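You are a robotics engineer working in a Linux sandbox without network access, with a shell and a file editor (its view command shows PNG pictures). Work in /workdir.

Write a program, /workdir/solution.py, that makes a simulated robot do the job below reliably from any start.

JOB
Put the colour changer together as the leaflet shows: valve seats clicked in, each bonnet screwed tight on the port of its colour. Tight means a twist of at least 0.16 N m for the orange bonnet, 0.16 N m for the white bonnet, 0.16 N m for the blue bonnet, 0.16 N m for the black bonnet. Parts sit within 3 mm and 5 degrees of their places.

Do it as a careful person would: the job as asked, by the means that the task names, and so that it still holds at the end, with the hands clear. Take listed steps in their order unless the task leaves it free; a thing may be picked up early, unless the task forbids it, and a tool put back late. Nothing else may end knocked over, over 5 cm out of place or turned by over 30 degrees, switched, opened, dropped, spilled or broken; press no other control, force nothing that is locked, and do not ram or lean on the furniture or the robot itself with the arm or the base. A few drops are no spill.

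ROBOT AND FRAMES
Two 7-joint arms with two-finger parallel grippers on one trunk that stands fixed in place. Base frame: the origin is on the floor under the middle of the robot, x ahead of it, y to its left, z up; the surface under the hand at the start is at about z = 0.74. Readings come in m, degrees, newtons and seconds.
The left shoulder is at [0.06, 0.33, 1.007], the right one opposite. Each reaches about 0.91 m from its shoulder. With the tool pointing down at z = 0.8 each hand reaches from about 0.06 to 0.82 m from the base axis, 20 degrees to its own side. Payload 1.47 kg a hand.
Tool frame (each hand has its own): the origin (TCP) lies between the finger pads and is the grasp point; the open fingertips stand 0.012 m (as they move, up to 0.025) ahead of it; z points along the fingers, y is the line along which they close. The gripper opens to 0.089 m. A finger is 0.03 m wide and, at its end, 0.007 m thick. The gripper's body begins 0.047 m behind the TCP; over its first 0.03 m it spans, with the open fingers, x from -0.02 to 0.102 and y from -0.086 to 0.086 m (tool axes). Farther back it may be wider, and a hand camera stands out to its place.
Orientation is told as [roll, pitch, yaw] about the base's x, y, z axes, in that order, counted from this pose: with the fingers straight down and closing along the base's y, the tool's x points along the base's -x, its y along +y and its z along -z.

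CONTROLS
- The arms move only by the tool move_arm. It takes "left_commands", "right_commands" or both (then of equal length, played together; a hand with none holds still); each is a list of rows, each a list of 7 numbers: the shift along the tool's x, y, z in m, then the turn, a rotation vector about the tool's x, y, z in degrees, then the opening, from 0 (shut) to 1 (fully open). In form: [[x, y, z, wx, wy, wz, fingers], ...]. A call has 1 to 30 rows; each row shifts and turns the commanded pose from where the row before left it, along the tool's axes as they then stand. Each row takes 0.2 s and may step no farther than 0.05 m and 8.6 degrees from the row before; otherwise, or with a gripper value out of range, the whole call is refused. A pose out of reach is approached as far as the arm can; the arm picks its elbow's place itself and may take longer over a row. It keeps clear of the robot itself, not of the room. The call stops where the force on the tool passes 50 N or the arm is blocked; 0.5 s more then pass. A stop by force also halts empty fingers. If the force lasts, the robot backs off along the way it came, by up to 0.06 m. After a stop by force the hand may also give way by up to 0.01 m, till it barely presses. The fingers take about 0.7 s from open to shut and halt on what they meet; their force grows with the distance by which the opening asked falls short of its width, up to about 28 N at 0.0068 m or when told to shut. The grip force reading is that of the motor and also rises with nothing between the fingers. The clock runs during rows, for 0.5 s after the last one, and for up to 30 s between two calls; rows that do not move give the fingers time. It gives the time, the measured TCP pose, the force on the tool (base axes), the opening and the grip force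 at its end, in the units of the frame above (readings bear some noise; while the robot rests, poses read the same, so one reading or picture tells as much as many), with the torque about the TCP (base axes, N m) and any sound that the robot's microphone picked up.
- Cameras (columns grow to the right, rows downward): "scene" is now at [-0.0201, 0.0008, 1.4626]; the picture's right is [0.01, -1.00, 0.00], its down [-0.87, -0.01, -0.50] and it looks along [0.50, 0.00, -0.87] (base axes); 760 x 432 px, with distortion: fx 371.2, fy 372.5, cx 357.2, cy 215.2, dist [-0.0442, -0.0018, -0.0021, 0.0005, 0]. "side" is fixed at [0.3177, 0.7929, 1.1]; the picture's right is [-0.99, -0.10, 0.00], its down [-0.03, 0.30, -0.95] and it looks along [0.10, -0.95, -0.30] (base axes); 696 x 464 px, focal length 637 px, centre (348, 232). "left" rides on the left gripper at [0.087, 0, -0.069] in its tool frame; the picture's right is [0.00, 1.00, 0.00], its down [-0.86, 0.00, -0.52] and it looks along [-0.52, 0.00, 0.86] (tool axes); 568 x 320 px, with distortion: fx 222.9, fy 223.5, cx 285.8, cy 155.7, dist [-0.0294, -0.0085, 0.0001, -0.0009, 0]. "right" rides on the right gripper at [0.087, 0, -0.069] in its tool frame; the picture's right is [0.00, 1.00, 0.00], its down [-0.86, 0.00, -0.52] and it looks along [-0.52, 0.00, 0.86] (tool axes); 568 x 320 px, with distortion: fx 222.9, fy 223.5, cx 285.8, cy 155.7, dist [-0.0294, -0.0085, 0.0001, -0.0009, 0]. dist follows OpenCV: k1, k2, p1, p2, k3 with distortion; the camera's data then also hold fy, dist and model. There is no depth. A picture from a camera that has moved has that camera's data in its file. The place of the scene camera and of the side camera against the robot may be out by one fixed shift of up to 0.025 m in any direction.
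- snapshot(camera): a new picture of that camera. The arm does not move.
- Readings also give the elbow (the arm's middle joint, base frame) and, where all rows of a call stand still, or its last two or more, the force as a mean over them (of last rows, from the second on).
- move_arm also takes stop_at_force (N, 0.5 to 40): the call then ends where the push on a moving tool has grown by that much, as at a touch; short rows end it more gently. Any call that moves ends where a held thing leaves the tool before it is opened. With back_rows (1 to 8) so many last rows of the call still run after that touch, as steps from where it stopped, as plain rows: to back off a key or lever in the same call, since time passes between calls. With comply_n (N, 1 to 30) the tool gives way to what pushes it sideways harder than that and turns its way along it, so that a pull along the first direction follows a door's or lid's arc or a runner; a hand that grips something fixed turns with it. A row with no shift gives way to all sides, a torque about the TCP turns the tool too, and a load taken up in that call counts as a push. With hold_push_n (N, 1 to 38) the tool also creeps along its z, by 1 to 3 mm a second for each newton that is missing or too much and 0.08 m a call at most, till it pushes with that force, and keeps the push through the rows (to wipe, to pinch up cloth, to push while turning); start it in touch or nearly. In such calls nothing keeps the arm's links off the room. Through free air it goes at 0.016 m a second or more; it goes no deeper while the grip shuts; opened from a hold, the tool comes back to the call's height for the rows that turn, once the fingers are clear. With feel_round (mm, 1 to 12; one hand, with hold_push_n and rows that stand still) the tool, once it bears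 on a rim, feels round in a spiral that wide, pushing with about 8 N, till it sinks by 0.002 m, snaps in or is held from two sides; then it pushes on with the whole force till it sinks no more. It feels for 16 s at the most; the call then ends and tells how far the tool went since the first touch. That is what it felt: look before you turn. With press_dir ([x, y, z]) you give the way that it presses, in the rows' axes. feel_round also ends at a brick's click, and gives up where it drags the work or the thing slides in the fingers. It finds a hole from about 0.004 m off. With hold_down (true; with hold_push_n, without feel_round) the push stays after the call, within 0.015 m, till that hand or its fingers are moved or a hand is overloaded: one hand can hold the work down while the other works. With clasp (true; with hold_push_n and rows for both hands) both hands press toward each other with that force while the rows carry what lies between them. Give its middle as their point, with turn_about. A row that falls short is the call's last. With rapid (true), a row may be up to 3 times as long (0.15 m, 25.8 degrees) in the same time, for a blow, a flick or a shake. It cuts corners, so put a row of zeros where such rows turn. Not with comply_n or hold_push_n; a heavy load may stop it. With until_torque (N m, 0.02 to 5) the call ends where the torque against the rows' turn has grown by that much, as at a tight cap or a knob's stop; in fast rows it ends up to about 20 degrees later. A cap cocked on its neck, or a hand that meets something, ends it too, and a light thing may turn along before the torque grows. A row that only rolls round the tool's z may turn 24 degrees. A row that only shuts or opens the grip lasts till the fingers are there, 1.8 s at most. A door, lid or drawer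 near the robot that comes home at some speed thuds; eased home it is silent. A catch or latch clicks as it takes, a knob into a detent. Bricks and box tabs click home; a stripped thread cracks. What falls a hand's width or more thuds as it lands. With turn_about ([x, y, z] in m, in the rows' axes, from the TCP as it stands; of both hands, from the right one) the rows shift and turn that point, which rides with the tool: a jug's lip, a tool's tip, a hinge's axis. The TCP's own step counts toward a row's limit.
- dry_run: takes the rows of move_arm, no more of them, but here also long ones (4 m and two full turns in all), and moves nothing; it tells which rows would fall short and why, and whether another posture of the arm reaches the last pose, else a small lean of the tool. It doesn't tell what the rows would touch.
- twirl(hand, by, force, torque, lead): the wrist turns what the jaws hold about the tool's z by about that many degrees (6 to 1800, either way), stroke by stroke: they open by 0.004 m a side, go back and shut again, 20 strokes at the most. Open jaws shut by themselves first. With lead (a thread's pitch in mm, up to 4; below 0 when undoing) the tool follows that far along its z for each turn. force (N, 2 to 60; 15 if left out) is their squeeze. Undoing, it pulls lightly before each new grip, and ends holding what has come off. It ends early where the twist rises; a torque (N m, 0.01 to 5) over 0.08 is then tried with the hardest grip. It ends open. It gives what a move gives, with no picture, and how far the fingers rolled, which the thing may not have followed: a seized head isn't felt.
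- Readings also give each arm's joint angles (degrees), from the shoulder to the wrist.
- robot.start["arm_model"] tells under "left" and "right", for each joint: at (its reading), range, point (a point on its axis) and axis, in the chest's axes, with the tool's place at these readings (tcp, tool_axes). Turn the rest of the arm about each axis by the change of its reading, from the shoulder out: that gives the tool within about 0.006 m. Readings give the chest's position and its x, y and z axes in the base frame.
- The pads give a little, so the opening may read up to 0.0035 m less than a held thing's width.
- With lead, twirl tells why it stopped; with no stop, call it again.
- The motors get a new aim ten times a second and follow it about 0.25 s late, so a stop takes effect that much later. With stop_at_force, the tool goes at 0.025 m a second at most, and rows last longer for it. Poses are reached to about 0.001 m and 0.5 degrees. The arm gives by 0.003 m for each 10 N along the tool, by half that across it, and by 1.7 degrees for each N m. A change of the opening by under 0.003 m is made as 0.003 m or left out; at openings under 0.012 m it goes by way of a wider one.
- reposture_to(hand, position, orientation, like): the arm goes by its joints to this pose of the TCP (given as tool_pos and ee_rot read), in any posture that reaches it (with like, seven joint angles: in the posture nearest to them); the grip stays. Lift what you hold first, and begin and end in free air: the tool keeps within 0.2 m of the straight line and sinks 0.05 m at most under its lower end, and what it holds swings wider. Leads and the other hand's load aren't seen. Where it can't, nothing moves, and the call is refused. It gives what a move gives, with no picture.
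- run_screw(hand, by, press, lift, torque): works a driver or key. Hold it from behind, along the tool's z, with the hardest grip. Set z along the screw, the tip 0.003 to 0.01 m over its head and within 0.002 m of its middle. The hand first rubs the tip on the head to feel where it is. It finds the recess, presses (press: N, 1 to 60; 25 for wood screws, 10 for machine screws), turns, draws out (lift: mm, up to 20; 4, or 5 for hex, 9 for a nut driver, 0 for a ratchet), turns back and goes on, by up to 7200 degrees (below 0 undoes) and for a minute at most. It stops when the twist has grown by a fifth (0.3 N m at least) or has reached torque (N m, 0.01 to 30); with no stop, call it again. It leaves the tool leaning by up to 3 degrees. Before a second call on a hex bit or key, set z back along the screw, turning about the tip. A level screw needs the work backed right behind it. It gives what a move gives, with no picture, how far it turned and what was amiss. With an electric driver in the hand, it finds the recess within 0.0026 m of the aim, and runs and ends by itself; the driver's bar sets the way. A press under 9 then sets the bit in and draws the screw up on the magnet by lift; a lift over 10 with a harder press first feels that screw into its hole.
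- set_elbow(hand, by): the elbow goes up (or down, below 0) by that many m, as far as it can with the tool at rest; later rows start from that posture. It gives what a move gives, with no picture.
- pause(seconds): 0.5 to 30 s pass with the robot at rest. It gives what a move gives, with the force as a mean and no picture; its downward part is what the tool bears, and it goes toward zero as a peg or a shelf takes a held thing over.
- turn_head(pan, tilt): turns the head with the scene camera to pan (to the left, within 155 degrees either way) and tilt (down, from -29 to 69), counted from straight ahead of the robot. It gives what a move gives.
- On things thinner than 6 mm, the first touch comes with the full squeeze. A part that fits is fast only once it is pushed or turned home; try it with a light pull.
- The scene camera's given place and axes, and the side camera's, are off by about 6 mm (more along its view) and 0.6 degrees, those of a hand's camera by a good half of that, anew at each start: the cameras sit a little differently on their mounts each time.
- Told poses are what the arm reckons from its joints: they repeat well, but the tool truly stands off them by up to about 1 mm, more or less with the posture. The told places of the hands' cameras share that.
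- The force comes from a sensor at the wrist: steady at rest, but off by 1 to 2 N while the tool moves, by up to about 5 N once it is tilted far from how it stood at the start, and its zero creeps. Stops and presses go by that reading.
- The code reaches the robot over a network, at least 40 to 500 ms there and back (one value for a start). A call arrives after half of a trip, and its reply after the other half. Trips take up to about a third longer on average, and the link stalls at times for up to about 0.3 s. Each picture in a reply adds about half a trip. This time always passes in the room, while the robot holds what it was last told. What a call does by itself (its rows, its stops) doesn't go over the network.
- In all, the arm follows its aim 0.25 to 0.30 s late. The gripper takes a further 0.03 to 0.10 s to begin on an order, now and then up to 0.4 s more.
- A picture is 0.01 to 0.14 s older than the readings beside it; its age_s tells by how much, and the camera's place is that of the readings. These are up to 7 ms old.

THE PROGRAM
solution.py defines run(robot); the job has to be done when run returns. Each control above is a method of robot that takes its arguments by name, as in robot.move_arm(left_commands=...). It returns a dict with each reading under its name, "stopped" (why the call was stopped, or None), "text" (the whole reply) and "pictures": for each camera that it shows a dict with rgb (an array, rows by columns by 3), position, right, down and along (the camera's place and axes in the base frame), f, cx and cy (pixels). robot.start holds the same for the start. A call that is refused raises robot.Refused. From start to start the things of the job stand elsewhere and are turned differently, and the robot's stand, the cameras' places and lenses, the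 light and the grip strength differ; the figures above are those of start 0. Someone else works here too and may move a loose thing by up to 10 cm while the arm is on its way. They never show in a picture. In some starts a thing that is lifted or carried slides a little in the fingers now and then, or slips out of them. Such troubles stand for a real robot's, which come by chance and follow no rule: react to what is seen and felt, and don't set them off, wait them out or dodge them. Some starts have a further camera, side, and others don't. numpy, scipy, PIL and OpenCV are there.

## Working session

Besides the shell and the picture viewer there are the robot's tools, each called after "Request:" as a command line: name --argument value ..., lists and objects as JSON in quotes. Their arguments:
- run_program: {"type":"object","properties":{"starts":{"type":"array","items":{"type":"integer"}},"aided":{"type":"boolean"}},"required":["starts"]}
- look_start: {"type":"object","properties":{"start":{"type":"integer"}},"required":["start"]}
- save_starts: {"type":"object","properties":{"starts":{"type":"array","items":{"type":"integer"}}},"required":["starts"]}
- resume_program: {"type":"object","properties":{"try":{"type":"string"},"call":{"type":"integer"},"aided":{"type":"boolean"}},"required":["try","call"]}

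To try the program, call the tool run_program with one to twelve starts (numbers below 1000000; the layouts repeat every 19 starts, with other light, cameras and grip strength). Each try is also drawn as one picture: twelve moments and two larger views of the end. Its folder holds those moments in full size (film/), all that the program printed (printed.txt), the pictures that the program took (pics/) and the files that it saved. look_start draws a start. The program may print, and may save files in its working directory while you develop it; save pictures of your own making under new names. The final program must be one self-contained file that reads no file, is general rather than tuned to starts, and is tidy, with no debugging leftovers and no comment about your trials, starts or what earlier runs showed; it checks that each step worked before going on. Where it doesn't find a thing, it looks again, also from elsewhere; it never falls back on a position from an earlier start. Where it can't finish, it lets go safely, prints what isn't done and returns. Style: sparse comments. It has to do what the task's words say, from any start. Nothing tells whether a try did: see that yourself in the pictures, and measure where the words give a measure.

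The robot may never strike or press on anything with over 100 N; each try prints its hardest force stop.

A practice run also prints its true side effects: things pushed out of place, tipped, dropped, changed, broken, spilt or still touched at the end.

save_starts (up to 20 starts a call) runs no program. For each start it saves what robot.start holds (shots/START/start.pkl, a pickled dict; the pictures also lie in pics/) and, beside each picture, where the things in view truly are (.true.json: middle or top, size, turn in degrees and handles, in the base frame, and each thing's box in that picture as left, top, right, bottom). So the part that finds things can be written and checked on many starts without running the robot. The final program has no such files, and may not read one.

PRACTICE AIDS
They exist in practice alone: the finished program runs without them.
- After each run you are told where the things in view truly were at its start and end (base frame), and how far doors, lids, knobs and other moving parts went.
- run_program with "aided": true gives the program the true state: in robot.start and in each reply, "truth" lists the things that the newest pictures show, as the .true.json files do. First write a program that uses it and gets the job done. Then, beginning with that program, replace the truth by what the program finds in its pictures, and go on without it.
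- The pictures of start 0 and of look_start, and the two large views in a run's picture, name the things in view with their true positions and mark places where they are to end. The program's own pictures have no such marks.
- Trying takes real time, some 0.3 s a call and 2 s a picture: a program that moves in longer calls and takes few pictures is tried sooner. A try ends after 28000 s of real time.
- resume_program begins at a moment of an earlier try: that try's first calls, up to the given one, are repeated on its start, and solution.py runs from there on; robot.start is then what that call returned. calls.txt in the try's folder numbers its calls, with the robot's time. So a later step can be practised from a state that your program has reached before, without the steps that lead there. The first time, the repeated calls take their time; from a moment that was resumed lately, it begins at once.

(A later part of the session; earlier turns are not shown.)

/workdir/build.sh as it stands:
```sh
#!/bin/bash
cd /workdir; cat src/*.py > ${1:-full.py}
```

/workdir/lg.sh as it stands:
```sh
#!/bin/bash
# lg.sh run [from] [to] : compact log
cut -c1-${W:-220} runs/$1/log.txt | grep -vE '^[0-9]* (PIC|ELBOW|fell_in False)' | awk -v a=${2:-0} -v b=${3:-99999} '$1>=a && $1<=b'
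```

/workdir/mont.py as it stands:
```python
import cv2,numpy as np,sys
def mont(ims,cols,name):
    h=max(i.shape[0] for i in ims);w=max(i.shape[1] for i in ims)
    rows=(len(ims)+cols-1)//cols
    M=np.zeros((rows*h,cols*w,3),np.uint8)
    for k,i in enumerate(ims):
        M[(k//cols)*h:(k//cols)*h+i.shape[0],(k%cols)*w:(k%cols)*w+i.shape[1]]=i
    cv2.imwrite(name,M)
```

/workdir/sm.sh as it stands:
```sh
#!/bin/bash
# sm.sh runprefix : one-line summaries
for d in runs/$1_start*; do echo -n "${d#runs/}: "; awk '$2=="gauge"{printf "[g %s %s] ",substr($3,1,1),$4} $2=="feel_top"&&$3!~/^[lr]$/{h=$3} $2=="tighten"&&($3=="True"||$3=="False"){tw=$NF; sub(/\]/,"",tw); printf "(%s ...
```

Request:
run_program --starts '[39,40,42,44,48,50,51,53,54,56]' --aided true

```text
start 39: the program ran to its end; ended at 1707 s after 874 calls; force stops 0; side effects: none; picture: runs/026_start39/film.png
truly, at the start (base frame, m): piston needle middle [0.488, 0.06, 0.772], turned 94.0 degrees; valve spring middle [0.44, 0.057, 0.76], turned 94.0 degrees; piston needle middle [0.492, 0.01, 0.772], turned 94.0 degrees; valve spring middle [0.444, 0.007, 0.76], turned 94.0 degrees; piston needle middle [0.495, -0.039, 0.772], turned 94.0 degrees; valve spring middle [0.447, -0.043, 0.76], turned 94.0 degrees; paint strainer middle [0.541, 0.141, 0.766], turned -59.0 degrees; valve seat middle [0.521, 0.206, 0.752], turned -159.0 degrees; valve seat middle [0.411, 0.215, 0.752], turned 73.0 degrees; valve seat middle [0.457, -0.115, 0.752], turned 84.0 degrees; orange bonnet middle [0.381, 0.066, 0.757], turned -93.0 degrees; white bonnet middle [0.465, 0.127, 0.757], turned -15.0 degrees; blue bonnet middle [0.549, -0.011, 0.758], turned 70.0 degrees; black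 bonnet middle [0.437, 0.305, 0.757], turned -20.0 degrees; needle stand middle [0.468, 0.009, 0.757], turned -86.0 degrees
truly, at the end (base frame, m): piston needle middle [0.638, 0.203, 0.81], turned 109.0 degrees; valve spring middle [0.639, 0.204, 0.832], turned 122.0 degrees; piston needle middle [0.638, 0.141, 0.81], turned 109.0 degrees; valve spring middle [0.637, 0.14, 0.832], turned 108.0 degrees; piston needle middle [0.638, 0.079, 0.81], turned 109.0 degrees; valve spring middle [0.639, 0.079, 0.832], turned 109.0 degrees; paint strainer middle [0.638, 0.017, 0.814], turned -59.0 degrees; valve seat middle [0.638, 0.203, 0.8], turned -159.0 degrees; valve seat middle [0.638, 0.141, 0.8], turned 74.0 degrees; valve seat middle [0.638, 0.079, 0.8], turned 114.0 degrees; orange bonnet middle [0.638, 0.203, 0.818], turned -78.0 degrees; white bonnet middle [0.638, 0.141, 0.818], turned -67.0 degrees; blue bonnet middle [0.638, 0.079, 0.818], turned 97.0 degrees; black bonnet middle [0.638, 0.017, 0.818], turned -96.0 degrees; primed cover middle [0.683, 0.55, 0.755], turned -93.0 degrees
The colour changer is put together.

start 40: the program ran to its end; ended at 1458 s after 927 calls; force stops 0; side effects: none; picture: runs/026_start40/film.png
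truly, at the start (base frame, m): piston needle middle [0.397, -0.04, 0.772], turned 90.0 degrees; valve spring middle [0.349, -0.04, 0.76], turned 90.0 degrees; piston needle middle [0.397, -0.09, 0.772], turned 90.0 degrees; valve spring middle [0.349, -0.09, 0.76], turned 90.0 degrees; piston needle middle [0.397, -0.14, 0.772], turned 90.0 degrees; valve spring middle [0.349, -0.14, 0.76], turned 90.0 degrees; paint strainer middle [0.449, -0.054, 0.766], turned 43.0 degrees; valve seat middle [0.317, 0.054, 0.752], turned 117.0 degrees; valve seat middle [0.468, 0.146, 0.752], turned 80.0 degrees; valve seat middle [0.319, 0.262, 0.752], turned 75.0 degrees; orange bonnet middle [0.313, 0.125, 0.757], turned -100.0 degrees; white bonnet middle [0.455, 0.242, 0.757], turned 143.0 degrees; blue bonnet middle [0.423, 0.064, 0.757], turned -152.0 degrees; black bonnet middle [0.404, 0.164, 0.757], turned 110.0 degrees; needle stand middle [0.373, -0.09, 0.757], turned -90.0 degrees; red sample middle [0.587, -0.3, 0.755], turned -87.0 degrees
truly, at the end (base frame, m): piston needle middle [0.538, 0.153, 0.81], turned 90.0 degrees; valve spring middle [0.537, 0.154, 0.832], turned 90.0 degrees; piston needle middle [0.538, 0.092, 0.81], turned 97.0 degrees; valve spring middle [0.539, 0.091, 0.832], turned 89.0 degrees; piston needle middle [0.539, 0.029, 0.81], turned 106.0 degrees; valve spring middle [0.539, 0.029, 0.832], turned 90.0 degrees; paint strainer middle [0.538, -0.033, 0.814], turned 43.0 degrees; valve seat middle [0.538, 0.091, 0.8], turned 132.0 degrees; valve seat middle [0.538, 0.153, 0.8], turned 78.0 degrees; valve seat middle [0.538, 0.029, 0.8], turned 43.0 degrees; orange bonnet middle [0.538, 0.153, 0.818], turned -95.0 degrees; white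 bonnet middle [0.538, 0.091, 0.818], turned -141.0 degrees; blue bonnet middle [0.538, 0.029, 0.818], turned 88.0 degrees; black bonnet middle [0.538, -0.033, 0.818], turned 88.0 degrees; primed cover middle [0.583, 0.5, 0.755], turned -93.0 degrees; primed cover middle [0.583, 0.61, 0.755], turned -88.0 degrees
truly, parts that move: sample box right side turns from 90 (shut) to 0 (open) degrees: 0 at the start, 0 to 0 on the way, 0 at the end
Setback with the blue bonnet for the blue port: the left arm can't get there
The colour changer is put together.

start 42: the program ran to its end; ended at 1386 s after 894 calls; force stops 0; side effects: none; picture: runs/026_start42/film.png
truly, at the start (base frame, m): piston needle middle [0.515, -0.067, 0.772], turned 86.0 degrees; valve spring middle [0.467, -0.064, 0.76], turned 86.0 degrees; piston needle middle [0.512, -0.117, 0.772], turned 86.0 degrees; valve spring middle [0.464, -0.114, 0.76], turned 86.0 degrees; piston needle middle [0.508, -0.167, 0.772], turned 86.0 degrees; valve spring middle [0.46, -0.163, 0.76], turned 86.0 degrees; paint strainer middle [0.453, 0.359, 0.766], turned 48.0 degrees; valve seat middle [0.579, 0.392, 0.752], turned -102.0 degrees; valve seat middle [0.486, 0.026, 0.752], turned -96.0 degrees; valve seat middle [0.399, -0.108, 0.752], turned -92.0 degrees; orange bonnet middle [0.648, 0.347, 0.757], turned 65.0 degrees; white bonnet middle [0.465, 0.209, 0.757], turned -123.0 degrees; blue bonnet middle [0.427, 0.02, 0.757], turned 111.0 degrees; black bonnet middle [0.529, 0.093, 0.757], turned 23.0 degrees; needle stand middle [0.488, -0.115, 0.757], turned -94.0 degrees; red sample middle [0.687, -0.3, 0.755], turned -87.0 degrees
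truly, at the end (base frame, m): piston needle middle [0.639, 0.153, 0.81], turned 116.0 degrees; valve spring middle [0.64, 0.153, 0.832], turned 116.0 degrees; piston needle middle [0.638, 0.09, 0.81], turned 101.0 degrees; valve spring middle [0.639, 0.091, 0.832], turned 116.0 degrees; piston needle middle [0.639, 0.029, 0.81], turned 100.0 degrees; valve spring middle [0.64, 0.029, 0.832], turned 117.0 degrees; paint strainer middle [0.638, -0.033, 0.814], turned 18.0 degrees; valve seat middle [0.638, 0.091, 0.8], turned -131.0 degrees; valve seat middle [0.638, 0.153, 0.8], turned -81.0 degrees; valve seat middle [0.638, 0.029, 0.8], turned -62.0 degrees; orange bonnet middle [0.638, 0.153, 0.818], turned 53.0 degrees; white bonnet middle [0.638, 0.091, 0.818], turned -127.0 degrees; blue bonnet middle [0.638, 0.029, 0.818], turned 117.0 degrees; black bonnet middle [0.638, -0.033, 0.818], turned 89.0 degrees
The colour changer is put together.

start 44: the program ran to its end; ended at 1673 s after 978 calls; force stops 0; side effects: none; picture: runs/026_start44/film.png
truly, at the start (base frame, m): piston needle middle [0.366, -0.057, 0.772], turned 80.0 degrees; valve spring middle [0.318, -0.049, 0.76], turned 80.0 degrees; piston needle middle [0.357, -0.106, 0.772], turned 80.0 degrees; valve spring middle [0.31, -0.098, 0.76], turned 80.0 degrees; piston needle middle [0.348, -0.155, 0.772], turned 80.0 degrees; valve spring middle [0.301, -0.147, 0.76], turned 80.0 degrees; paint strainer middle [0.297, 0.137, 0.766], turned 26.0 degrees; valve seat middle [0.222, -0.043, 0.752], turned -99.0 degrees; valve seat middle [0.424, -0.034, 0.752], turned -49.0 degrees; valve seat middle [0.232, -0.131, 0.752], turned 167.0 degrees; orange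 bonnet middle [0.43, -0.189, 0.757], turned 97.0 degrees; white bonnet middle [0.346, 0.041, 0.757], turned 136.0 degrees; blue bonnet middle [0.491, 0.213, 0.757], turned -57.0 degrees; black bonnet middle [0.413, 0.046, 0.757], turned -93.0 degrees; needle stand middle [0.333, -0.102, 0.757], turned -100.0 degrees; primed cover middle [0.533, 0.45, 0.755], turned -93.0 degrees
truly, at the end (base frame, m): piston needle middle [0.488, 0.103, 0.81], turned 110.0 degrees; valve spring middle [0.489, 0.102, 0.832], turned 108.0 degrees; piston needle middle [0.488, 0.041, 0.81], turned 96.0 degrees; valve spring middle [0.488, 0.041, 0.832], turned 110.0 degrees; piston needle middle [0.488, -0.021, 0.81], turned 95.0 degrees; valve spring middle [0.489, -0.021, 0.832], turned 110.0 degrees; paint strainer middle [0.488, -0.083, 0.814], turned 26.0 degrees; valve seat middle [0.488, 0.041, 0.8], turned -69.0 degrees; valve seat middle [0.488, 0.103, 0.8], turned -34.0 degrees; valve seat middle [0.488, -0.021, 0.8], turned -163.0 degrees; orange bonnet middle [0.488, 0.103, 0.818], turned 176.0 degrees; white bonnet middle [0.488, 0.041, 0.818], turned -113.0 degrees; blue bonnet middle [0.488, -0.021, 0.818], turned -52.0 degrees; black bonnet middle [0.488, -0.083, 0.818], turned 87.0 degrees; primed cover middle [0.533, 0.56, 0.755], turned -88.0 degrees; primed cover middle [0.533, 0.45, 0.755], turned -93.0 degrees
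truly, parts that move: sample box right front ear turns from 90 (shut) to 0 (open) degrees: -0 at the start, -0 to -0 on the way, -0 at the end
Setback with the valve seat for the blue port: the fingers shut to 0 mm instead of on the valve seat
Setback with the white bonnet for the white port: something is in the way of the white bonnet
The colour changer is put together.

start 48: the program ran to its end; ended at 1316 s after 849 calls; force stops 0; side effects: none; picture: runs/026_start48/film.png
truly, at the start (base frame, m): piston needle middle [0.495, 0.02, 0.772], turned 92.0 degrees; valve spring middle [0.447, 0.018, 0.76], turned 92.0 degrees; piston needle middle [0.498, -0.03, 0.772], turned 92.0 degrees; valve spring middle [0.45, -0.032, 0.76], turned 92.0 degrees; piston needle middle [0.5, -0.08, 0.772], turned 92.0 degrees; valve spring middle [0.452, -0.082, 0.76], turned 92.0 degrees; paint strainer middle [0.522, 0.348, 0.766], turned 165.0 degrees; valve seat middle [0.468, 0.097, 0.752], turned 37.0 degrees; valve seat middle [0.562, 0.215, 0.752], turned 86.0 degrees; valve seat middle [0.393, 0.144, 0.752], turned 88.0 degrees; orange bonnet middle [0.537, 0.12, 0.757], turned -86.0 degrees; white bonnet middle [0.585, 0.34, 0.757], turned 131.0 degrees; blue bonnet middle [0.438, 0.279, 0.757], turned 81.0 degrees; black bonnet middle [0.465, 0.171, 0.757], turned -123.0 degrees; needle stand middle [0.474, -0.031, 0.757], turned -88.0 degrees; red sample middle [0.687, -0.25, 0.755], turned -87.0 degrees
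truly, at the end (base frame, m): piston needle middle [0.638, 0.203, 0.81], turned 122.0 degrees; valve spring middle [0.639, 0.203, 0.832], turned 122.0 degrees; piston needle middle [0.638, 0.141, 0.81], turned 107.0 degrees; valve spring middle [0.639, 0.141, 0.832], turned 122.0 degrees; piston needle middle [0.638, 0.079, 0.81], turned 107.0 degrees; valve spring middle [0.638, 0.08, 0.832], turned 122.0 degrees; paint strainer middle [0.638, 0.017, 0.814], turned 135.0 degrees; valve seat middle [0.638, 0.141, 0.8], turned 52.0 degrees; valve seat middle [0.638, 0.203, 0.8], turned 87.0 degrees; valve seat middle [0.638, 0.079, 0.8], turned 89.0 degrees; orange bonnet middle [0.638, 0.203, 0.818], turned -81.0 degrees; white bonnet middle [0.638, 0.141, 0.818], turned 79.0 degrees; blue bonnet middle [0.638, 0.079, 0.818], turned -126.0 degrees; black bonnet middle [0.638, 0.017, 0.818], turned -142.0 degrees; primed cover middle [0.683, 0.55, 0.755], turned -93.0 degrees
The colour changer is put together.

start 50: the program ran to its end; ended at 1493 s after 826 calls; force stops 0; side effects: none; picture: runs/026_start50/film.png
truly, at the start (base frame, m): piston needle middle [0.447, -0.09, 0.772], turned 90.0 degrees; valve spring middle [0.399, -0.09, 0.76], turned 90.0 degrees; piston needle middle [0.447, -0.14, 0.772], turned 90.0 degrees; valve spring middle [0.399, -0.14, 0.76], turned 90.0 degrees; piston needle middle [0.447, -0.19, 0.772], turned 90.0 degrees; valve spring middle [0.399, -0.19, 0.76], turned 90.0 degrees; paint strainer middle [0.355, -0.158, 0.766], turned 86.0 degrees; valve seat middle [0.404, -0.021, 0.752], turned 171.0 degrees; valve seat middle [0.545, 0.286, 0.752], turned 172.0 degrees; valve seat middle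 [0.343, -0.108, 0.752], turned 84.0 degrees; orange bonnet middle [0.624, 0.217, 0.757], turned -15.0 degrees; white bonnet middle [0.503, 0.169, 0.757], turned 22.0 degrees; blue bonnet middle [0.451, 0.315, 0.757], turned 67.0 degrees; black bonnet middle [0.542, -0.172, 0.757], turned 127.0 degrees; needle stand middle [0.423, -0.14, 0.757], turned -90.0 degrees; leaflet middle [0.795, 0.048, 0.873], turned -87.0 degrees
truly, at the end (base frame, m): piston needle middle [0.588, 0.103, 0.81], turned 120.0 degrees; valve spring middle [0.589, 0.103, 0.832], turned 120.0 degrees; piston needle middle [0.588, 0.041, 0.81], turned 104.0 degrees; valve spring middle [0.589, 0.042, 0.832], turned 119.0 degrees; piston needle middle [0.588, -0.021, 0.81], turned 104.0 degrees; valve spring middle [0.589, -0.02, 0.832], turned 121.0 degrees; paint strainer middle [0.588, -0.083, 0.814], turned 101.0 degrees; valve seat middle [0.588, 0.041, 0.8], turned -173.0 degrees; valve seat middle [0.588, 0.103, 0.8], turned 156.0 degrees; valve seat middle [0.588, -0.021, 0.8], turned 113.0 degrees; orange bonnet middle [0.588, 0.103, 0.818], turned -36.0 degrees; white bonnet middle [0.588, 0.041, 0.818], turned 67.0 degrees; blue bonnet middle [0.588, -0.021, 0.818], turned 55.0 degrees; black bonnet middle [0.588, -0.083, 0.818], turned 140.0 degrees; primed cover middle [0.633, 0.56, 0.755], turned -88.0 degrees; sample box right front ear middle [0.623, -0.506, 0.741], turned to -0.0 degrees (shut 90.0, open 0.0)
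truly, parts that move: sample box right front ear turns from 90 (shut) to 0 (open) degrees: -0 at the start, -0 to -0 on the way, -0 at the end
The colour changer is put together.

start 51: the program ran to its end; ended at 1402 s after 824 calls; force stops 0; side effects: none; picture: runs/026_start51/film.png
truly, at the start (base frame, m): piston needle middle [0.397, -0.18, 0.772], turned 86.0 degrees; valve spring middle [0.349, -0.177, 0.76], turned 86.0 degrees; piston needle middle [0.393, -0.23, 0.772], turned 86.0 degrees; valve spring middle [0.346, -0.227, 0.76], turned 86.0 degrees; piston needle middle [0.39, -0.28, 0.772], turned 86.0 degrees; valve spring middle [0.342, -0.276, 0.76], turned 86.0 degrees; paint strainer middle [0.454, -0.139, 0.766], turned 76.0 degrees; valve seat middle [0.439, -0.043, 0.752], turned -131.0 degrees; valve seat middle [0.324, -0.093, 0.752], turned -77.0 degrees; valve seat middle [0.283, -0.14, 0.752], turned -69.0 degrees; orange bonnet middle [0.334, -0.015, 0.757], turned -33.0 degrees; white bonnet middle [0.322, 0.084, 0.757], turned 93.0 degrees; blue bonnet middle [0.585, -0.305, 0.757], turned 174.0 degrees; black bonnet middle [0.507, 0.159, 0.757], turned 123.0 degrees; red sample middle [0.587, -0.45, 0.755], turned -87.0 degrees; sample box right front ear middle [0.573, -0.607, 0.741], turned to -0.0 degrees (shut 90.0, open 0.0)
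truly, at the end (base frame, m): piston needle middle [0.538, 0.003, 0.81], turned 101.0 degrees; valve spring middle [0.538, 0.002, 0.832], turned 106.0 degrees; piston needle middle [0.538, -0.059, 0.81], turned 101.0 degrees; valve spring middle [0.538, -0.058, 0.832], turned 116.0 degrees; piston needle middle [0.538, -0.122, 0.81], turned 101.0 degrees; valve spring middle [0.538, -0.123, 0.832], turned 100.0 degrees; paint strainer middle [0.538, -0.183, 0.814], turned 76.0 degrees; valve seat middle [0.538, 0.003, 0.8], turned -116.0 degrees; valve seat middle [0.538, -0.059, 0.8], turned -61.0 degrees; valve seat middle [0.538, -0.121, 0.8], turned -54.0 degrees; orange bonnet middle [0.538, 0.003, 0.818], turned 68.0 degrees; white bonnet middle [0.538, -0.059, 0.818], turned 85.0 degrees; blue bonnet middle [0.538, -0.121, 0.818], turned 124.0 degrees; black bonnet middle [0.538, -0.183, 0.818], turned 143.0 degrees; primed cover middle [0.583, 0.46, 0.755], turned -88.0 degrees; red sample middle [0.587, -0.45, 0.755], turned -87.0 degrees
truly, parts that move: sample box right front ear turns from 90 (shut) to 0 (open) degrees: -0 at the start, -0 to -0 on the way, -0 at the end
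The colour changer is put together.

start 53: the program ran to its end; ended at 1149 s after 751 calls; force stops 0; side effects: none; picture: runs/026_start53/film.png
truly, at the start (base frame, m): piston needle middle [0.407, -0.021, 0.772], turned 104.0 degrees; valve spring middle [0.361, -0.033, 0.76], turned 104.0 degrees; piston needle middle [0.419, -0.07, 0.772], turned 104.0 degrees; valve spring middle [0.373, -0.081, 0.76], turned 104.0 degrees; piston needle middle [0.431, -0.118, 0.772], turned 104.0 degrees; valve spring middle [0.385, -0.13, 0.76], turned 104.0 degrees; paint strainer middle [0.433, 0.063, 0.766], turned 34.0 degrees; valve seat middle [0.602, -0.116, 0.752], turned -53.0 degrees; valve seat middle [0.496, -0.103, 0.752], turned 44.0 degrees; valve seat middle [0.51, 0.146, 0.752], turned -136.0 degrees; orange bonnet middle [0.443, 0.136, 0.757], turned 11.0 degrees; white bonnet middle [0.426, 0.356, 0.757], turned 178.0 degrees; blue bonnet middle [0.411, 0.257, 0.757], turned 105.0 degrees; black bonnet middle [0.514, -0.019, 0.757], turned 78.0 degrees; needle stand middle [0.396, -0.076, 0.757], turned -76.0 degrees; primed cover middle [0.633, 0.5, 0.755], turned -93.0 degrees
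truly, at the end (base frame, m): piston needle middle [0.588, 0.154, 0.81], turned 134.0 degrees; valve spring middle [0.588, 0.155, 0.832], turned 134.0 degrees; piston needle middle [0.588, 0.091, 0.81], turned 134.0 degrees; valve spring middle [0.589, 0.091, 0.832], turned 134.0 degrees; piston needle middle [0.588, 0.029, 0.81], turned 117.0 degrees; valve spring middle [0.589, 0.028, 0.832], turned 133.0 degrees; paint strainer middle [0.588, -0.032, 0.814], turned 34.0 degrees; valve seat middle [0.588, 0.091, 0.8], turned -39.0 degrees; valve seat middle [0.588, 0.029, 0.8], turned 59.0 degrees; valve seat middle [0.588, 0.153, 0.8], turned -135.0 degrees; orange bonnet middle [0.588, 0.153, 0.818], turned 72.0 degrees; white bonnet middle [0.464, 0.352, 0.758], turned 90.0 degrees; blue bonnet middle [0.411, 0.257, 0.757], turned 105.0 degrees; black bonnet middle [0.514, -0.019, 0.757], turned 78.0 degrees; primed cover middle [0.633, 0.5, 0.755], turned -93.0 degrees; sample box right side middle [0.623, -0.553, 0.741], turned to 0.0 degrees (shut 90.0, open 0.0)
truly, parts that move: sample box right side turns from 90 (shut) to 0 (open) degrees: 0 at the start, 0 to 0 on the way, 0 at the end
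Setback with the white bonnet for the white port: the white bonnet does not go into the white port
Setback with the white bonnet for the white port: the white bonnet does not go into the white port
Setback with the white bonnet for the white port: the white bonnet does not go into the white port
Setback with the white bonnet for the white port: the right hand can't look there
Setback with the white bonnet for the white port: the right hand can't look there
Setback with the white bonnet for the white port: the right hand can't look there
Setback with the white bonnet for the white port: the right hand can't look there
Setback with the white bonnet for the white port: the right hand can't look there
Setback with the white bonnet for the white port: the right hand can't look there
Setback with the white bonnet for the white port: the right hand can't look there
Setback with the white bonnet for the white port: the right hand can't look there
Setback with the white bonnet for the white port: the right hand can't look there
Setback with the white bonnet for the white port: the right hand can't look there
Setback with the white bonnet for the white port: the right hand can't look there
Stopped: the white bonnet could not be fitted. Not done: white bonnet (white port), blue bonnet (blue port), black bonnet (black port)

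start 54: the program ran to its end; ended at 1611 s after 926 calls; force stops 0; side effects: none; picture: runs/026_start54/film.png
truly, at the start (base frame, m): piston needle middle [0.429, -0.054, 0.772], turned 80.0 degrees; valve spring middle [0.382, -0.045, 0.76], turned 80.0 degrees; piston needle middle [0.42, -0.103, 0.772], turned 80.0 degrees; valve spring middle [0.373, -0.094, 0.76], turned 80.0 degrees; piston needle middle [0.411, -0.152, 0.772], turned 80.0 degrees; valve spring middle [0.364, -0.143, 0.76], turned 80.0 degrees; paint strainer middle [0.539, 0.328, 0.766], turned -176.0 degrees; valve seat middle [0.551, 0.277, 0.752], turned 13.0 degrees; valve seat middle [0.356, 0.119, 0.752], turned -38.0 degrees; valve seat middle [0.412, 0.013, 0.752], turned 72.0 degrees; orange bonnet middle [0.373, 0.177, 0.757], turned -169.0 degrees; white bonnet middle [0.513, 0.151, 0.757], turned -98.0 degrees; blue bonnet middle [0.441, 0.095, 0.757], turned -67.0 degrees; black bonnet middle [0.508, 0.067, 0.757], turned 91.0 degrees; needle stand middle [0.396, -0.099, 0.757], turned -100.0 degrees; red sample middle [0.637, -0.3, 0.755], turned -87.0 degrees
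truly, at the end (base frame, m): piston needle middle [0.588, 0.153, 0.81], turned 110.0 degrees; valve spring middle [0.588, 0.152, 0.832], turned 110.0 degrees; piston needle middle [0.588, 0.091, 0.81], turned 109.0 degrees; valve spring middle [0.589, 0.09, 0.832], turned 110.0 degrees; piston needle middle [0.588, 0.028, 0.81], turned 116.0 degrees; valve spring middle [0.588, 0.027, 0.832], turned 116.0 degrees; paint strainer middle [0.588, -0.033, 0.814], turned 156.0 degrees; valve seat middle [0.588, 0.153, 0.8], turned -2.0 degrees; valve seat middle [0.588, 0.029, 0.8], turned -35.0 degrees; valve seat middle [0.588, 0.091, 0.8], turned 86.0 degrees; orange bonnet middle [0.588, 0.153, 0.818], turned 67.0 degrees; white bonnet middle [0.588, 0.091, 0.818], turned -95.0 degrees; blue bonnet middle [0.588, 0.029, 0.818], turned -142.0 degrees; black bonnet middle [0.588, -0.033, 0.818], turned -57.0 degrees; primed cover middle [0.633, 0.5, 0.755], turned -93.0 degrees; sample box right side middle [0.623, -0.553, 0.741], turned to 0.0 degrees (shut 90.0, open 0.0)
truly, parts that move: sample box right side turns from 90 (shut) to 0 (open) degrees: 0 at the start, 0 to 0 on the way, 0 at the end
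Setback with the white bonnet for the white port: the fingers met something on their way down to the white bonnet
The colour changer is put together.

start 56: the program ran to its end; ended at 1373 s after 827 calls; force stops 0; side effects: none; picture: runs/026_start56/film.png
truly, at the start (base frame, m): piston needle middle [0.39, -0.089, 0.772], turned 88.0 degrees; valve spring middle [0.342, -0.087, 0.76], turned 88.0 degrees; piston needle middle [0.388, -0.139, 0.772], turned 88.0 degrees; valve spring middle [0.34, -0.137, 0.76], turned 88.0 degrees; piston needle middle [0.386, -0.189, 0.772], turned 88.0 degrees; valve spring middle [0.338, -0.187, 0.76], turned 88.0 degrees; paint strainer middle [0.442, 0.289, 0.766], turned -4.0 degrees; valve seat middle [0.455, -0.184, 0.752], turned -113.0 degrees; valve seat middle [0.494, 0.111, 0.752], turned 23.0 degrees; valve seat middle [0.651, 0.206, 0.752], turned -36.0 degrees; orange bonnet middle [0.508, 0.233, 0.757], turned -45.0 degrees; white bonnet middle [0.33, 0.135, 0.757], turned -13.0 degrees; blue bonnet middle [0.432, 0.028, 0.757], turned -84.0 degrees; black bonnet middle [0.418, 0.127, 0.757], turned -177.0 degrees; needle stand middle [0.364, -0.138, 0.757], turned -92.0 degrees
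truly, at the end (base frame, m): piston needle middle [0.588, 0.103, 0.81], turned 121.0 degrees; valve spring middle [0.588, 0.102, 0.832], turned 118.0 degrees; piston needle middle [0.588, 0.041, 0.81], turned 118.0 degrees; valve spring middle [0.589, 0.041, 0.832], turned 119.0 degrees; piston needle middle [0.588, -0.021, 0.81], turned 118.0 degrees; valve spring middle [0.589, -0.02, 0.832], turned 119.0 degrees; paint strainer middle [0.588, -0.083, 0.814], turned -34.0 degrees; valve seat middle [0.588, -0.021, 0.8], turned -98.0 degrees; valve seat middle [0.588, 0.103, 0.8], turned 21.0 degrees; valve seat middle [0.588, 0.041, 0.8], turned -50.0 degrees; orange bonnet middle [0.588, 0.103, 0.818], turned -17.0 degrees; white bonnet middle [0.588, 0.041, 0.818], turned -81.0 degrees; blue bonnet middle [0.588, -0.021, 0.818], turned -78.0 degrees; black bonnet middle [0.588, -0.083, 0.818], turned 159.0 degrees; primed cover middle [0.633, 0.56, 0.755], turned -88.0 degrees; sample box right front ear middle [0.623, -0.507, 0.741], turned to -0.0 degrees (shut 90.0, open 0.0)
truly, parts that move: sample box right front ear turns from 90 (shut) to 0 (open) degrees: -0 at the start, -0 to -0 on the way, -0 at the end
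The colour changer is put together.
```

```bash
cd /workdir && ./sm.sh 026; grep -n "DONE orange bonnet" runs/026_start53/log.txt; W=200 ./lg.sh 026_start53 800 1150 | head -120
```

```text
026_start39: [g l -0.0] sea:0.1 sea:0.1 sea:0.3 nee:0.0 nee:0.0 nee:0.0 spr:0.8 spr:0.7 spr:0.6 str:-0.2 (-0.03)bon:0.5 [g r -1.2] (-0.01)bon:0.5 (-0.01)bon:0.5 (-0.01)bon:0.4 T=1706
026_start40: [g l 0.7] sea:-0.2 sea:-0.3 [g r 0.2] sea:0.2 nee:-0.1 nee:0.1 nee:0.1 spr:0.7 spr:0.8 spr:0.9 str:0.0 (0.0)bon:0.4 (0.01)bon:-0.3 (0.01)bon:-0.1 (0.01)bon:-0.4 T=1458
026_start42: [g l -0.4] [g r 0.8] sea:0.1 sea:0.2 sea:-0.2 nee:-0.2 nee:-0.2 nee:-0.1 spr:0.6 spr:0.5 spr:0.7 str:-0.3 (0.0)bon:0.2 (0.0)bon:0.4 (-0.02)bon:0.4 (0.0)bon:0.4 T=1386
026_start44: [g l 0.1] sea:0.2 sea:-0.1 sea:0.0 nee:0.1 nee:0.2 nee:-0.3 spr:0.7 spr:0.7 spr:0.6 str:-0.1 [g r 0.3] (-0.03)bon:0.2 (-0.01)bon:0.4 (-0.02)bon:0.6 (-0.01)bon:0.4 T=1673
026_start48: [g l 0.0] sea:0.3 sea:0.3 sea:0.2 nee:0.2 nee:0.1 nee:0.4 spr:0.7 spr:0.8 spr:0.8 str:-0.1 (-0.03)bon:0.4 (-0.03)bon:0.3 (-0.04)bon:0.7 (-0.03)bon:0.4 T=1316
026_start50: [g l 0.2] sea:-0.1 sea:0.1 sea:0.2 nee:-0.1 nee:-0.0 nee:-0.1 spr:0.5 spr:0.5 spr:0.4 str:-0.4 (0.0)bon:0.3 (0.02)bon:0.4 (0.02)bon:0.6 [g r 0.2] (-0.02)bon:0.2 T=1493
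026_start51: [g l 0.0] sea:0.4 sea:0.4 sea:0.2 nee:-0.0 nee:0.1 nee:0.1 spr:0.9 spr:0.9 spr:0.7 str:-0.0 (0.0)bon:0.9 (-0.01)bon:0.6 [g r -0.1] (0.0)bon:0.6 (0.0)bon:0.8 T=1402
026_start53: [g l -0.2] sea:0.3 sea:0.2 sea:0.1 nee:0.2 nee:0.1 nee:0.5 spr:0.8 spr:0.6 spr:0.6 str:-0.2 (0.0)bon:0.3 [g r -0.3] T=1149
026_start54: [g l -0.1] sea:0.4 sea:0.4 sea:0.4 nee:0.4 nee:0.4 nee:0.4 spr:0.9 spr:1.0 spr:0.9 str:0.2 (-0.03)bon:0.8 (-0.02)bon:0.8 (-0.04)bon:0.9 (-0.03)bon:0.7 T=1611
026_start56: [g l 0.4] sea:-0.1 sea:-0.2 sea:0.1 nee:-0.2 nee:0.1 nee:-0.1 spr:0.4 spr:0.6 spr:0.4 str:-0.3 (-0.01)bon:0.3 [g r -0.5] (0.0)bon:0.2 (0.01)bon:0.3 (0.0)bon:0.4 T=1373
187:701 advance DONE orange bonnet orange
812   touch l stop_=3 [587.1  91.6 866.3] F [0.3 0.1 1.2] tz 0.0 w 0.0  17 :  
813 feel_top 0.0007
817 prepare <move left sl0 L0 op46 port1 short0 c0.2 roll 280>279 put[587.6  91.7 853.4] <white bonnet [435.8 365.6 768.9] t0 s0.00 err [-0.2  0.6 -0.1] tilt 0/180>>
824   pick l stop_=5 [435.6 365.9 803.9] F [0.5 0.2 0.8] tz -0.01 w 0.0461  
832 check_grip <white bonnet [512.3  90.4 800.3] t1 s0.00 err [ 0.3  0.4 -1.7] tilt 1/179>
837   feel_way_in l stop_=4 [588.   91.8 906.2] F [0.1 0.2 0.9] tz -0.01 w 0.0347  8 :  
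838 EXC enter Setback('the white bonnet does not go into the white port')
838 EXC advance Setback('the white bonnet does not go into the white port')
850   set_down l stop_=3 [436.3 364.7 805. ] F [0.3 0.1 0.2] tz 0.0 w 0.0347  
852   set_down l stop_=3 [436.1 364.7 804.1] F [0.1 0.  1.2] tz -0.01 w 0.0347  4 :  
866   touch l stop_=3 [587.8  91.8 866.2] F [0.3 0.4 1.1] tz 0.0 w 0.0  16 :  
867 feel_top 0.0006
870 prepare <move left sl0 L0 op46 port1 short0 c0.2 roll 280>279 put[587.6  91.7 853.4] <white bonnet [436.8 364.1 767.9] t0 s0.00 err [ 0.8  0.1 -1.1] tilt 0/180>>
875   pick l stop_=5 [436.7 363.6 803.2] F [ 0.3 -0.2  0.9] tz 0.0 w 0.0461  
880 check_grip <white bonnet [511.7  91.2 796.3] t1 s0.00 err [-0.3 -0.8 -3.7] tilt 1/180>
888   feel_way_in l stop_=4 [588.8  92.5 904.9] F [0.3 0.  0.4] tz -0.01 w 0.0347  7 :  
889 EXC enter Setback('the white bonnet does not go into the white port')
889 EXC advance Setback('the white bonnet does not go into the white port')
902   set_down l stop_=3 [437.1 363.7 805.3] F [ 0.2  0.  -0.1] tz -0.01 w 0.0347  
904   set_down l stop_=3 [437.1 363.8 803. ] F [ 0.  -0.1  0.6] tz -0.01 w 0.0347  4 :  
916   touch l stop_=3 [587.2  91.5 866.2] F [0.1 0.2 1.6] tz -0.01 w 0.0  16 :  
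917 feel_top 0.0006
929 examine <white bonnet [436.7 364.6 769.5] t180 s0.40 err [-0.3  0.6  0.5] tilt 180/180>
929 prepare <move left sl-110 L0 op46 port0 short5 c2.5 roll 83>177 put[458.  351.9 775. ] <white bonnet [436.7 364.6 769.5] t180 s0.00 err [-0.3  0.6  0.5] tilt 180/180>>
943   pick l stop_=5 [437.  376.2 766.4] F [ 0.8 -1.2  1.5] tz -0.13 w 0.0456  
948 check_grip <white bonnet [436.1 364.7 785.2] t180 s0.00 err [-0.9 -0.3  0.2] tilt 180/180>
960   set_down l stop_=3 [458.5 352.  773.9] F [-0.1  0.4  0.6] tz 0.01 w 0.0336  
962 advance 
1003   touch r stop_=3 [461.4  75.6 764. ] F [ 0.3  0.  -0.3] tz 0.01 w 0.0  19 :  
1005 gauge right -0.3
1005 EXC examine Setback("the right hand can't look there")
1005 EXC prepare Setback("the right hand can't look there")
1005 EXC advance Setback("the right hand can't look there")
1017   touch r stop_=3 [587.3  91.8 866.2] F [ 0.2 -0.2  0.3] tz 0.0 w 0.0  17 :  
1018 feel_top 0.0007
1018 EXC examine Setback("the right hand can't look there")
1018 EXC prepare Setback("the right hand can't look there")
1018 EXC advance Setback("the right hand can't look there")
1029   touch r stop_=3 [587.4  92.1 866.3] F [0.  0.1 0.3] tz 0.01 w 0.0  16 :  
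1030 feel_top 0.0008
1030 EXC examine Setback("the right hand can't look there")
1030 EXC prepare Setback("the right hand can't look there")
1030 EXC advance Setback("the right hand can't look there")
1043   touch r stop_=3 [586.9  91.9 866.1] F [ 0.1  0.1 -0.1] tz 0.01 w 0.0  17 :  
1044 feel_top 0.0006
1044 EXC examine Setback("the right hand can't look there")
1044 EXC prepare Setback("the right hand can't look there")
1044 EXC advance Setback("the right hand can't look there")
1057   touch r stop_=3 [588.1  92.1 866.1] F [ 0.5 -0.1  0.3] tz 0.01 w 0.0  16 :  
1058 feel_top 0.0006
1058 EXC examine Setback("the right hand can't look there")
1058 EXC prepare Setback("the right hand can't look there")
1058 EXC advance Setback("the right hand can't look there")
1070   touch r stop_=3 [587.2  92.4 866.1] F [-0.1  0.   0.3] tz 0.01 w 0.0  17 :  
1072 feel_top 0.0006
1072 EXC examine Setback("the right hand can't look there")
1072 EXC prepare Setback("the right hand can't look there")
1072 EXC advance Setback("the right hand can't look there")
1084   touch r stop_=3 [587.1  90.8 866.1] F [ 0.3 -0.4  0.4] tz 0.02 w 0.0  17 :  
1085 feel_top 0.0006
1085 EXC examine Setback("the right hand can't look there")
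1085 EXC prepare Setback("the right hand can't look there")
1085 EXC advance Setback("the right hand can't look there")
1098   touch r stop_=3 [587.2  92.6 866.3] F [ 0.2  0.1 -0.3] tz 0.0 w 0.0  15 :  
1099 feel_top 0.0008
1099 EXC examine Setback("the right hand can't look there")
1099 EXC prepare Setback("the right hand can't look there")
1099 EXC advance Setback("the right hand can't look there")
1113   touch r stop_=3 [587.2  92.4 866.4] F [0.  0.  0.2] tz 0.02 w 0.0  16 :  
1114 feel_top 0.0009
1114 EXC examine Setback("the right hand can't look there")
1114 EXC prepare Setback("the right hand can't look there")
1114 EXC advance Setback("the right hand can't look there")
1126   touch r stop_=3 [586.8  91.7 866.1] F [-0.1 -0.1 -0.1] tz 0.01 w 0.0  17 :  
1127 feel_top 0.0006
1127 EXC examine Setback("the right hand can't look there")
1127 EXC prepare Setback("the right hand can't look there")
1127 EXC advance Setback("the right hand can't look there")
1139   touch r stop_=3 [587.4  90.9 866.2] F [0.1 0.4 0.3] tz 0.01 w 0.0  16 :  
1140 feel_top 0.0007
1140 EXC examine Setback("the right hand can't look there")
1140 EXC prepare Setback("the right hand can't look there")
1140 EXC advance Setback("the right hand can't look there")
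1149 END cpu 39.918712461
```

View /workdir/runs/026_start53/film.png

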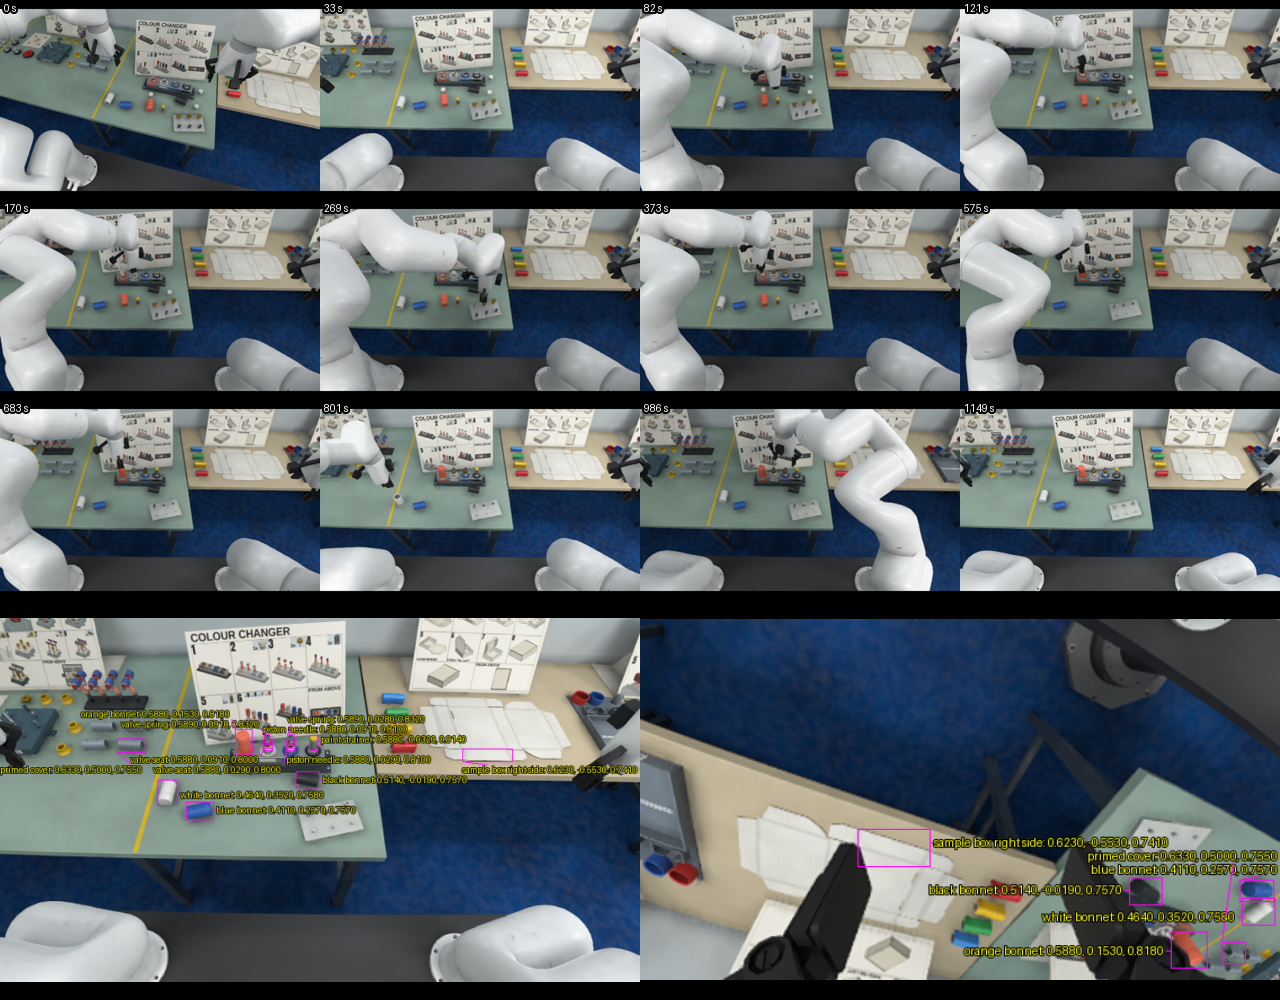

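```bash
cd /workdir && awk '$1>=700 && $1<=817' runs/026_start53/log.txt | cut -c1-220; cat t15.py; cat dev.py
```

```text
701 tighten True [-0.01, 0.14, 0.17, 0.24, 0.0, 0.0]
701 advance DONE orange bonnet orange
701 fell_in False
708   touch l stop_=3 [587.4  91.1 866.1] F [0.2 0.2 1.2] tz 0.0 w 0.0  17 :  
709 feel_top 0.0005
715 PIC33 advance/prepare/locate/examine/look
718 PIC34 advance/prepare/locate/examine/look
718 ELBOW -25.3 -25.3 [-0.1  0.1 -0.2] 1.4 
723 PIC35 advance/prepare/locate/examine/look
723 examine <white bonnet [424.9 355.6 757.1] t91 s0.32 err [-1.1 -0.4  0.1] tilt 91/90>
723 prepare <move left sl70 L0 op46 port0 short0 c3.7 roll 352>282 put[440.7 351.3 801.4] <white bonnet [424.9 355.6 757.1] t91 s0.57 err [-1.1 -0.4  0.1] tilt 91/90>>
723 ELBOW -25.5 -25.6 [-0.3  0.3 -0.4] 3.2 
737   pick l stop_=5 [393.6 357.9 769.5] F [ 0.7 -0.2  0.7] tz 0.02 w 0.0461  
739 PIC36 advance/shift_part/check_grip
739 check_grip <white bonnet [426.1 355.8 772.2] t90 s0.00 err [ 0.1 -0.2 -0.8] tilt 90/90>
739 ELBOW -34.0 -34.2 [ 0.2 -0.2 -0.2] 1.4 
752   set_down l stop_=3 [439.5 351.7 801.5] F [-0.1  1.   2.5] tz 0.03 w 0.0347  10 :  
754 advance 
754 fell_in False
754 ELBOW 120.1 155.8 [-0.1  0.1 -0.3] 1.6 
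757 REPOSTURE left
762 PIC37 advance/prepare/locate/look
762 prepare <move left sl0 L0 op46 port1 short0 c0.2 roll 280>279 put[587.6  91.7 853.4] <white bonnet [436.3 363.9 769.1] t0 s0.00 err [-0.7 -0.1  0.1] tilt 0/180>>
767   pick l stop_=5 [436.4 363.9 804.3] F [0.2 0.  0.9] tz 0.0 w 0.0464  
772 PIC38 advance/enter/enter/check_grip
772 check_grip <white bonnet [511.7  90.8 799.1] t0 s0.00 err [-0.3  0.8 -0.9] tilt 0/180>
779   feel_way_in l stop_=4 [588.   91.  906.5] F [0.1 0.  0.9] tz 0.0 w 0.0347  8 :  
780 EXC enter Setback('the white bonnet does not go into the white port')
780 EXC advance Setback('the white bonnet does not go into the white port')
794   set_down l stop_=3 [435.3 365.3 807.9] F [ 0.4  0.  -0.1] tz 0.0 w 0.0347  
796   set_down l stop_=3 [435.6 365.2 804.3] F [0.2 0.  0.6] tz -0.01 w 0.0347  5 :  
800 fell_in False
812   touch l stop_=3 [587.1  91.6 866.3] F [0.3 0.1 1.2] tz 0.0 w 0.0  17 :  
813 feel_top 0.0007
817 PIC39 advance/prepare/locate/look
817 prepare <move left sl0 L0 op46 port1 short0 c0.2 roll 280>279 put[587.6  91.7 853.4] <white bonnet [435.8 365.6 768.9] t0 s0.00 err [-0.2  0.6 -0.1] tilt 0/180>>
from t9 import *
# t15.py run kind x y z : crops of all pictures that show that point
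r=sys.argv[1]; k=BY[sys.argv[2]]; c=np.array(list(map(float,sys.argv[3:6]))); lo=int(sys.argv[6]); ims=[]
for i,d in enumerate(rdata(r)):
    if i>=lo and d['cam']!='scene' and len(ims)<24:
        v=dview(d)
        if np.linalg.norm(c-v.place)<.3 and lookup(v.clear,v.pixels(c[None]))[0]: ims.append(crop(v,c,[],.04,200,f"{i} {d['tag'].split('/')[-2]}"))
mont(ims,6,'v/a.png')
import os,pickle,glob,json,time
os.system('/workdir/build.sh')
from full import *
from mont import mont
np.set_printoptions(precision=4,suppress=True,linewidth=200)
BY={k.name:k for k in KINDS}
def tpart(t):
    k=BY[t['name']]; c=np.array(t['centre'],float)
    ax=UP.copy() if t['tilt']<20 else -heading(t['yaw'])
    return Part(k,c,ax)
def data(s): return pickle.load(open(f'/workdir/runs/014_start{s}/data.pkl','rb'))
def mkview(pic):
    return View(pic,bench_colour(pic['rgb']))
COL={ANY:(255,0,255),HOLE:(0,0,255),WHITE:(0,255,0),BLACK:(255,255,0),STEEL:(255,128,0),ORANGE:(0,255,0),BLUE:(0,255,0),YELLOW:(255,0,0),BENCH:(0,255,0)}
def crop(v,centre,outs,half=0.035,size=256,text=''):
    uv=v.pixels(centre); k=size/2/(half/v.pixel_size(centre))
    A=np.array([[k,0,size/2-k*uv[0]],[0,k,size/2-k*uv[1]]])
    im=cv2.warpAffine(v.rgb[...,::-1].copy(),A,(size,size),flags=cv2.INTER_CUBIC)
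    for o in outs:
        for p,c,d in zip(v.pixels(o.points),o.inner,o.outer):
            q=A@[*p,1]; cv2.circle(im,(int(round(q[0])),int(round(q[1]))),1,COL.get(HOLE if d==HOLE else c,(0,0,255)),-1)
    cv2.putText(im,text,(2,12),0,.42,(0,0,255)); return im
RUNS=['016_start0']+[f'017_start{s}' for s in (2,3,5,8,11,14)]
def drops(r): return pickle.load(open(f'/workdir/runs/{r}/data.pkl','rb'))
def hview(d):
    v=mkview(d['pic'])
    if d.get('err') is not None: v.mount(d['err'])
    if 'w' in d:
        for (low, high), side in itertools.product(finger_boxes(d['w']), (1, -1)):
            corners = box_corners(np.subtract(low, [MM, 0.5 * MM, MM]), np.add(high, MM))
            v.cover(v.clear, Pose(d['p'],d['R']).world(corners * [1, side, 1]), 0)
    return v
def world_of(D):
    v=mkview(D[0]['pic']); W=World(); m=find_manifold(v); m=settle(v,ring_outline,m,(2,1.5),(.02,.02,.02,.05))
    tm=np.array([min((.488,.538,.588,.638),key=lambda a:abs(a-m.centre[0])),min((-.04,.01,.06,.11),key=lambda a:abs(a-m.centre[1])),BLOCK_TOP])
    if any(d.get('err') is not None for d in D):
        d=[d for d in D if d['tag']=='cal'][1]; q=scan(mkview(d['pic']),ring_outline,m,.04,(0,),5.2).centre; tm[1]=min((-.04,.01,.06,.11),key=lambda a:abs(a-q[1]))
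    sh=tm-m.centre; v.place=v.place+sh; W.manifold=Fixture(tm,0.); W.take_survey(v); return W,v,sh
def judge(v,found,T,tag,ims,stat,far=.3,tol=.008):
    if not T: return
    TT=[t for t in T if t['name'] in BY]; used=set()
    for t in TT:
        c=np.array(t['centre']); k=BY[t['name']]
        m=[p for p in found if p.kind is k and np.linalg.norm(p.centre-c)<tol]
        if m:
            p=m[0]; used.add(id(p)); tl=min(p.tilt,180-p.tilt)-min(t['tilt'],180-t['tilt']) if k is SPRING or 'bonn' in k.name else p.tilt-t['tilt']
            if abs(tl)<25: stat.setdefault(k.name.split()[-1]+' ok',[]).append(p.score); continue
            why='pose'
        else:
            pts=part_points(Part(k,c,UP),.008)
            if np.linalg.norm(c-v.place)>far or lookup(v.clear,v.pixels(pts)).min()<.5: continue
            why='miss'
        stat.setdefault(k.name.split()[-1]+' '+why,[]).append(0)
        near=[p for p in found if np.linalg.norm(p.centre-c)<.03]
        ims.append(crop(v,c,[v.outline_of(p) for p in near],.04,150,f'{tag} {why} {k.name.split()[-1][:3]}{t["tilt"]}'))
    for p in found:
        if id(p) not in used and np.linalg.norm(p.centre-v.place)<far and not any(t['name']==p.kind.name and np.linalg.norm(p.centre-t['centre'])<.03 for t in TT):
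            stat.setdefault(p.kind.name.split()[-1]+' false',[]).append(p.score)
            ims.append(crop(v,p.centre,[v.outline_of(p)],.04,150,f'{tag} F {p.kind.name.split()[-1][:3]}{p.score:.2f}'))
def report(stat):
    for k in sorted(stat): print(k,len(stat[k]),np.percentile(stat[k],[0,10,50,90]).round(2) if max(stat[k]) else '')
def rdata(r):
    D=pickle.load(open(glob.glob(f'/workdir/runs/{r}*/data.pkl')[0],'rb'))
    return D
def dview(d):
    d=dict(d); d['pic']=dict(d['pic'],rgb=cv2.imdecode(d['pic']['rgb'],1)); return hview(d)
def dworld(d):
    w=pickle.loads(d['world']); W=World(); f=lambda x: x and Fixture(*x)
    W.manifold,W.leaflet,W.stand,W.bench_edge=f(w['manifold']),f(w['leaflet']),f(w['stand']),w['edge']
    W.loose=[Part(BY[n],c,a,0,s) for n,c,a,s in w['loose']]; W.fitted={k:[BY[n] for n in v] for k,v in w['fitted'].items()}; return W
```

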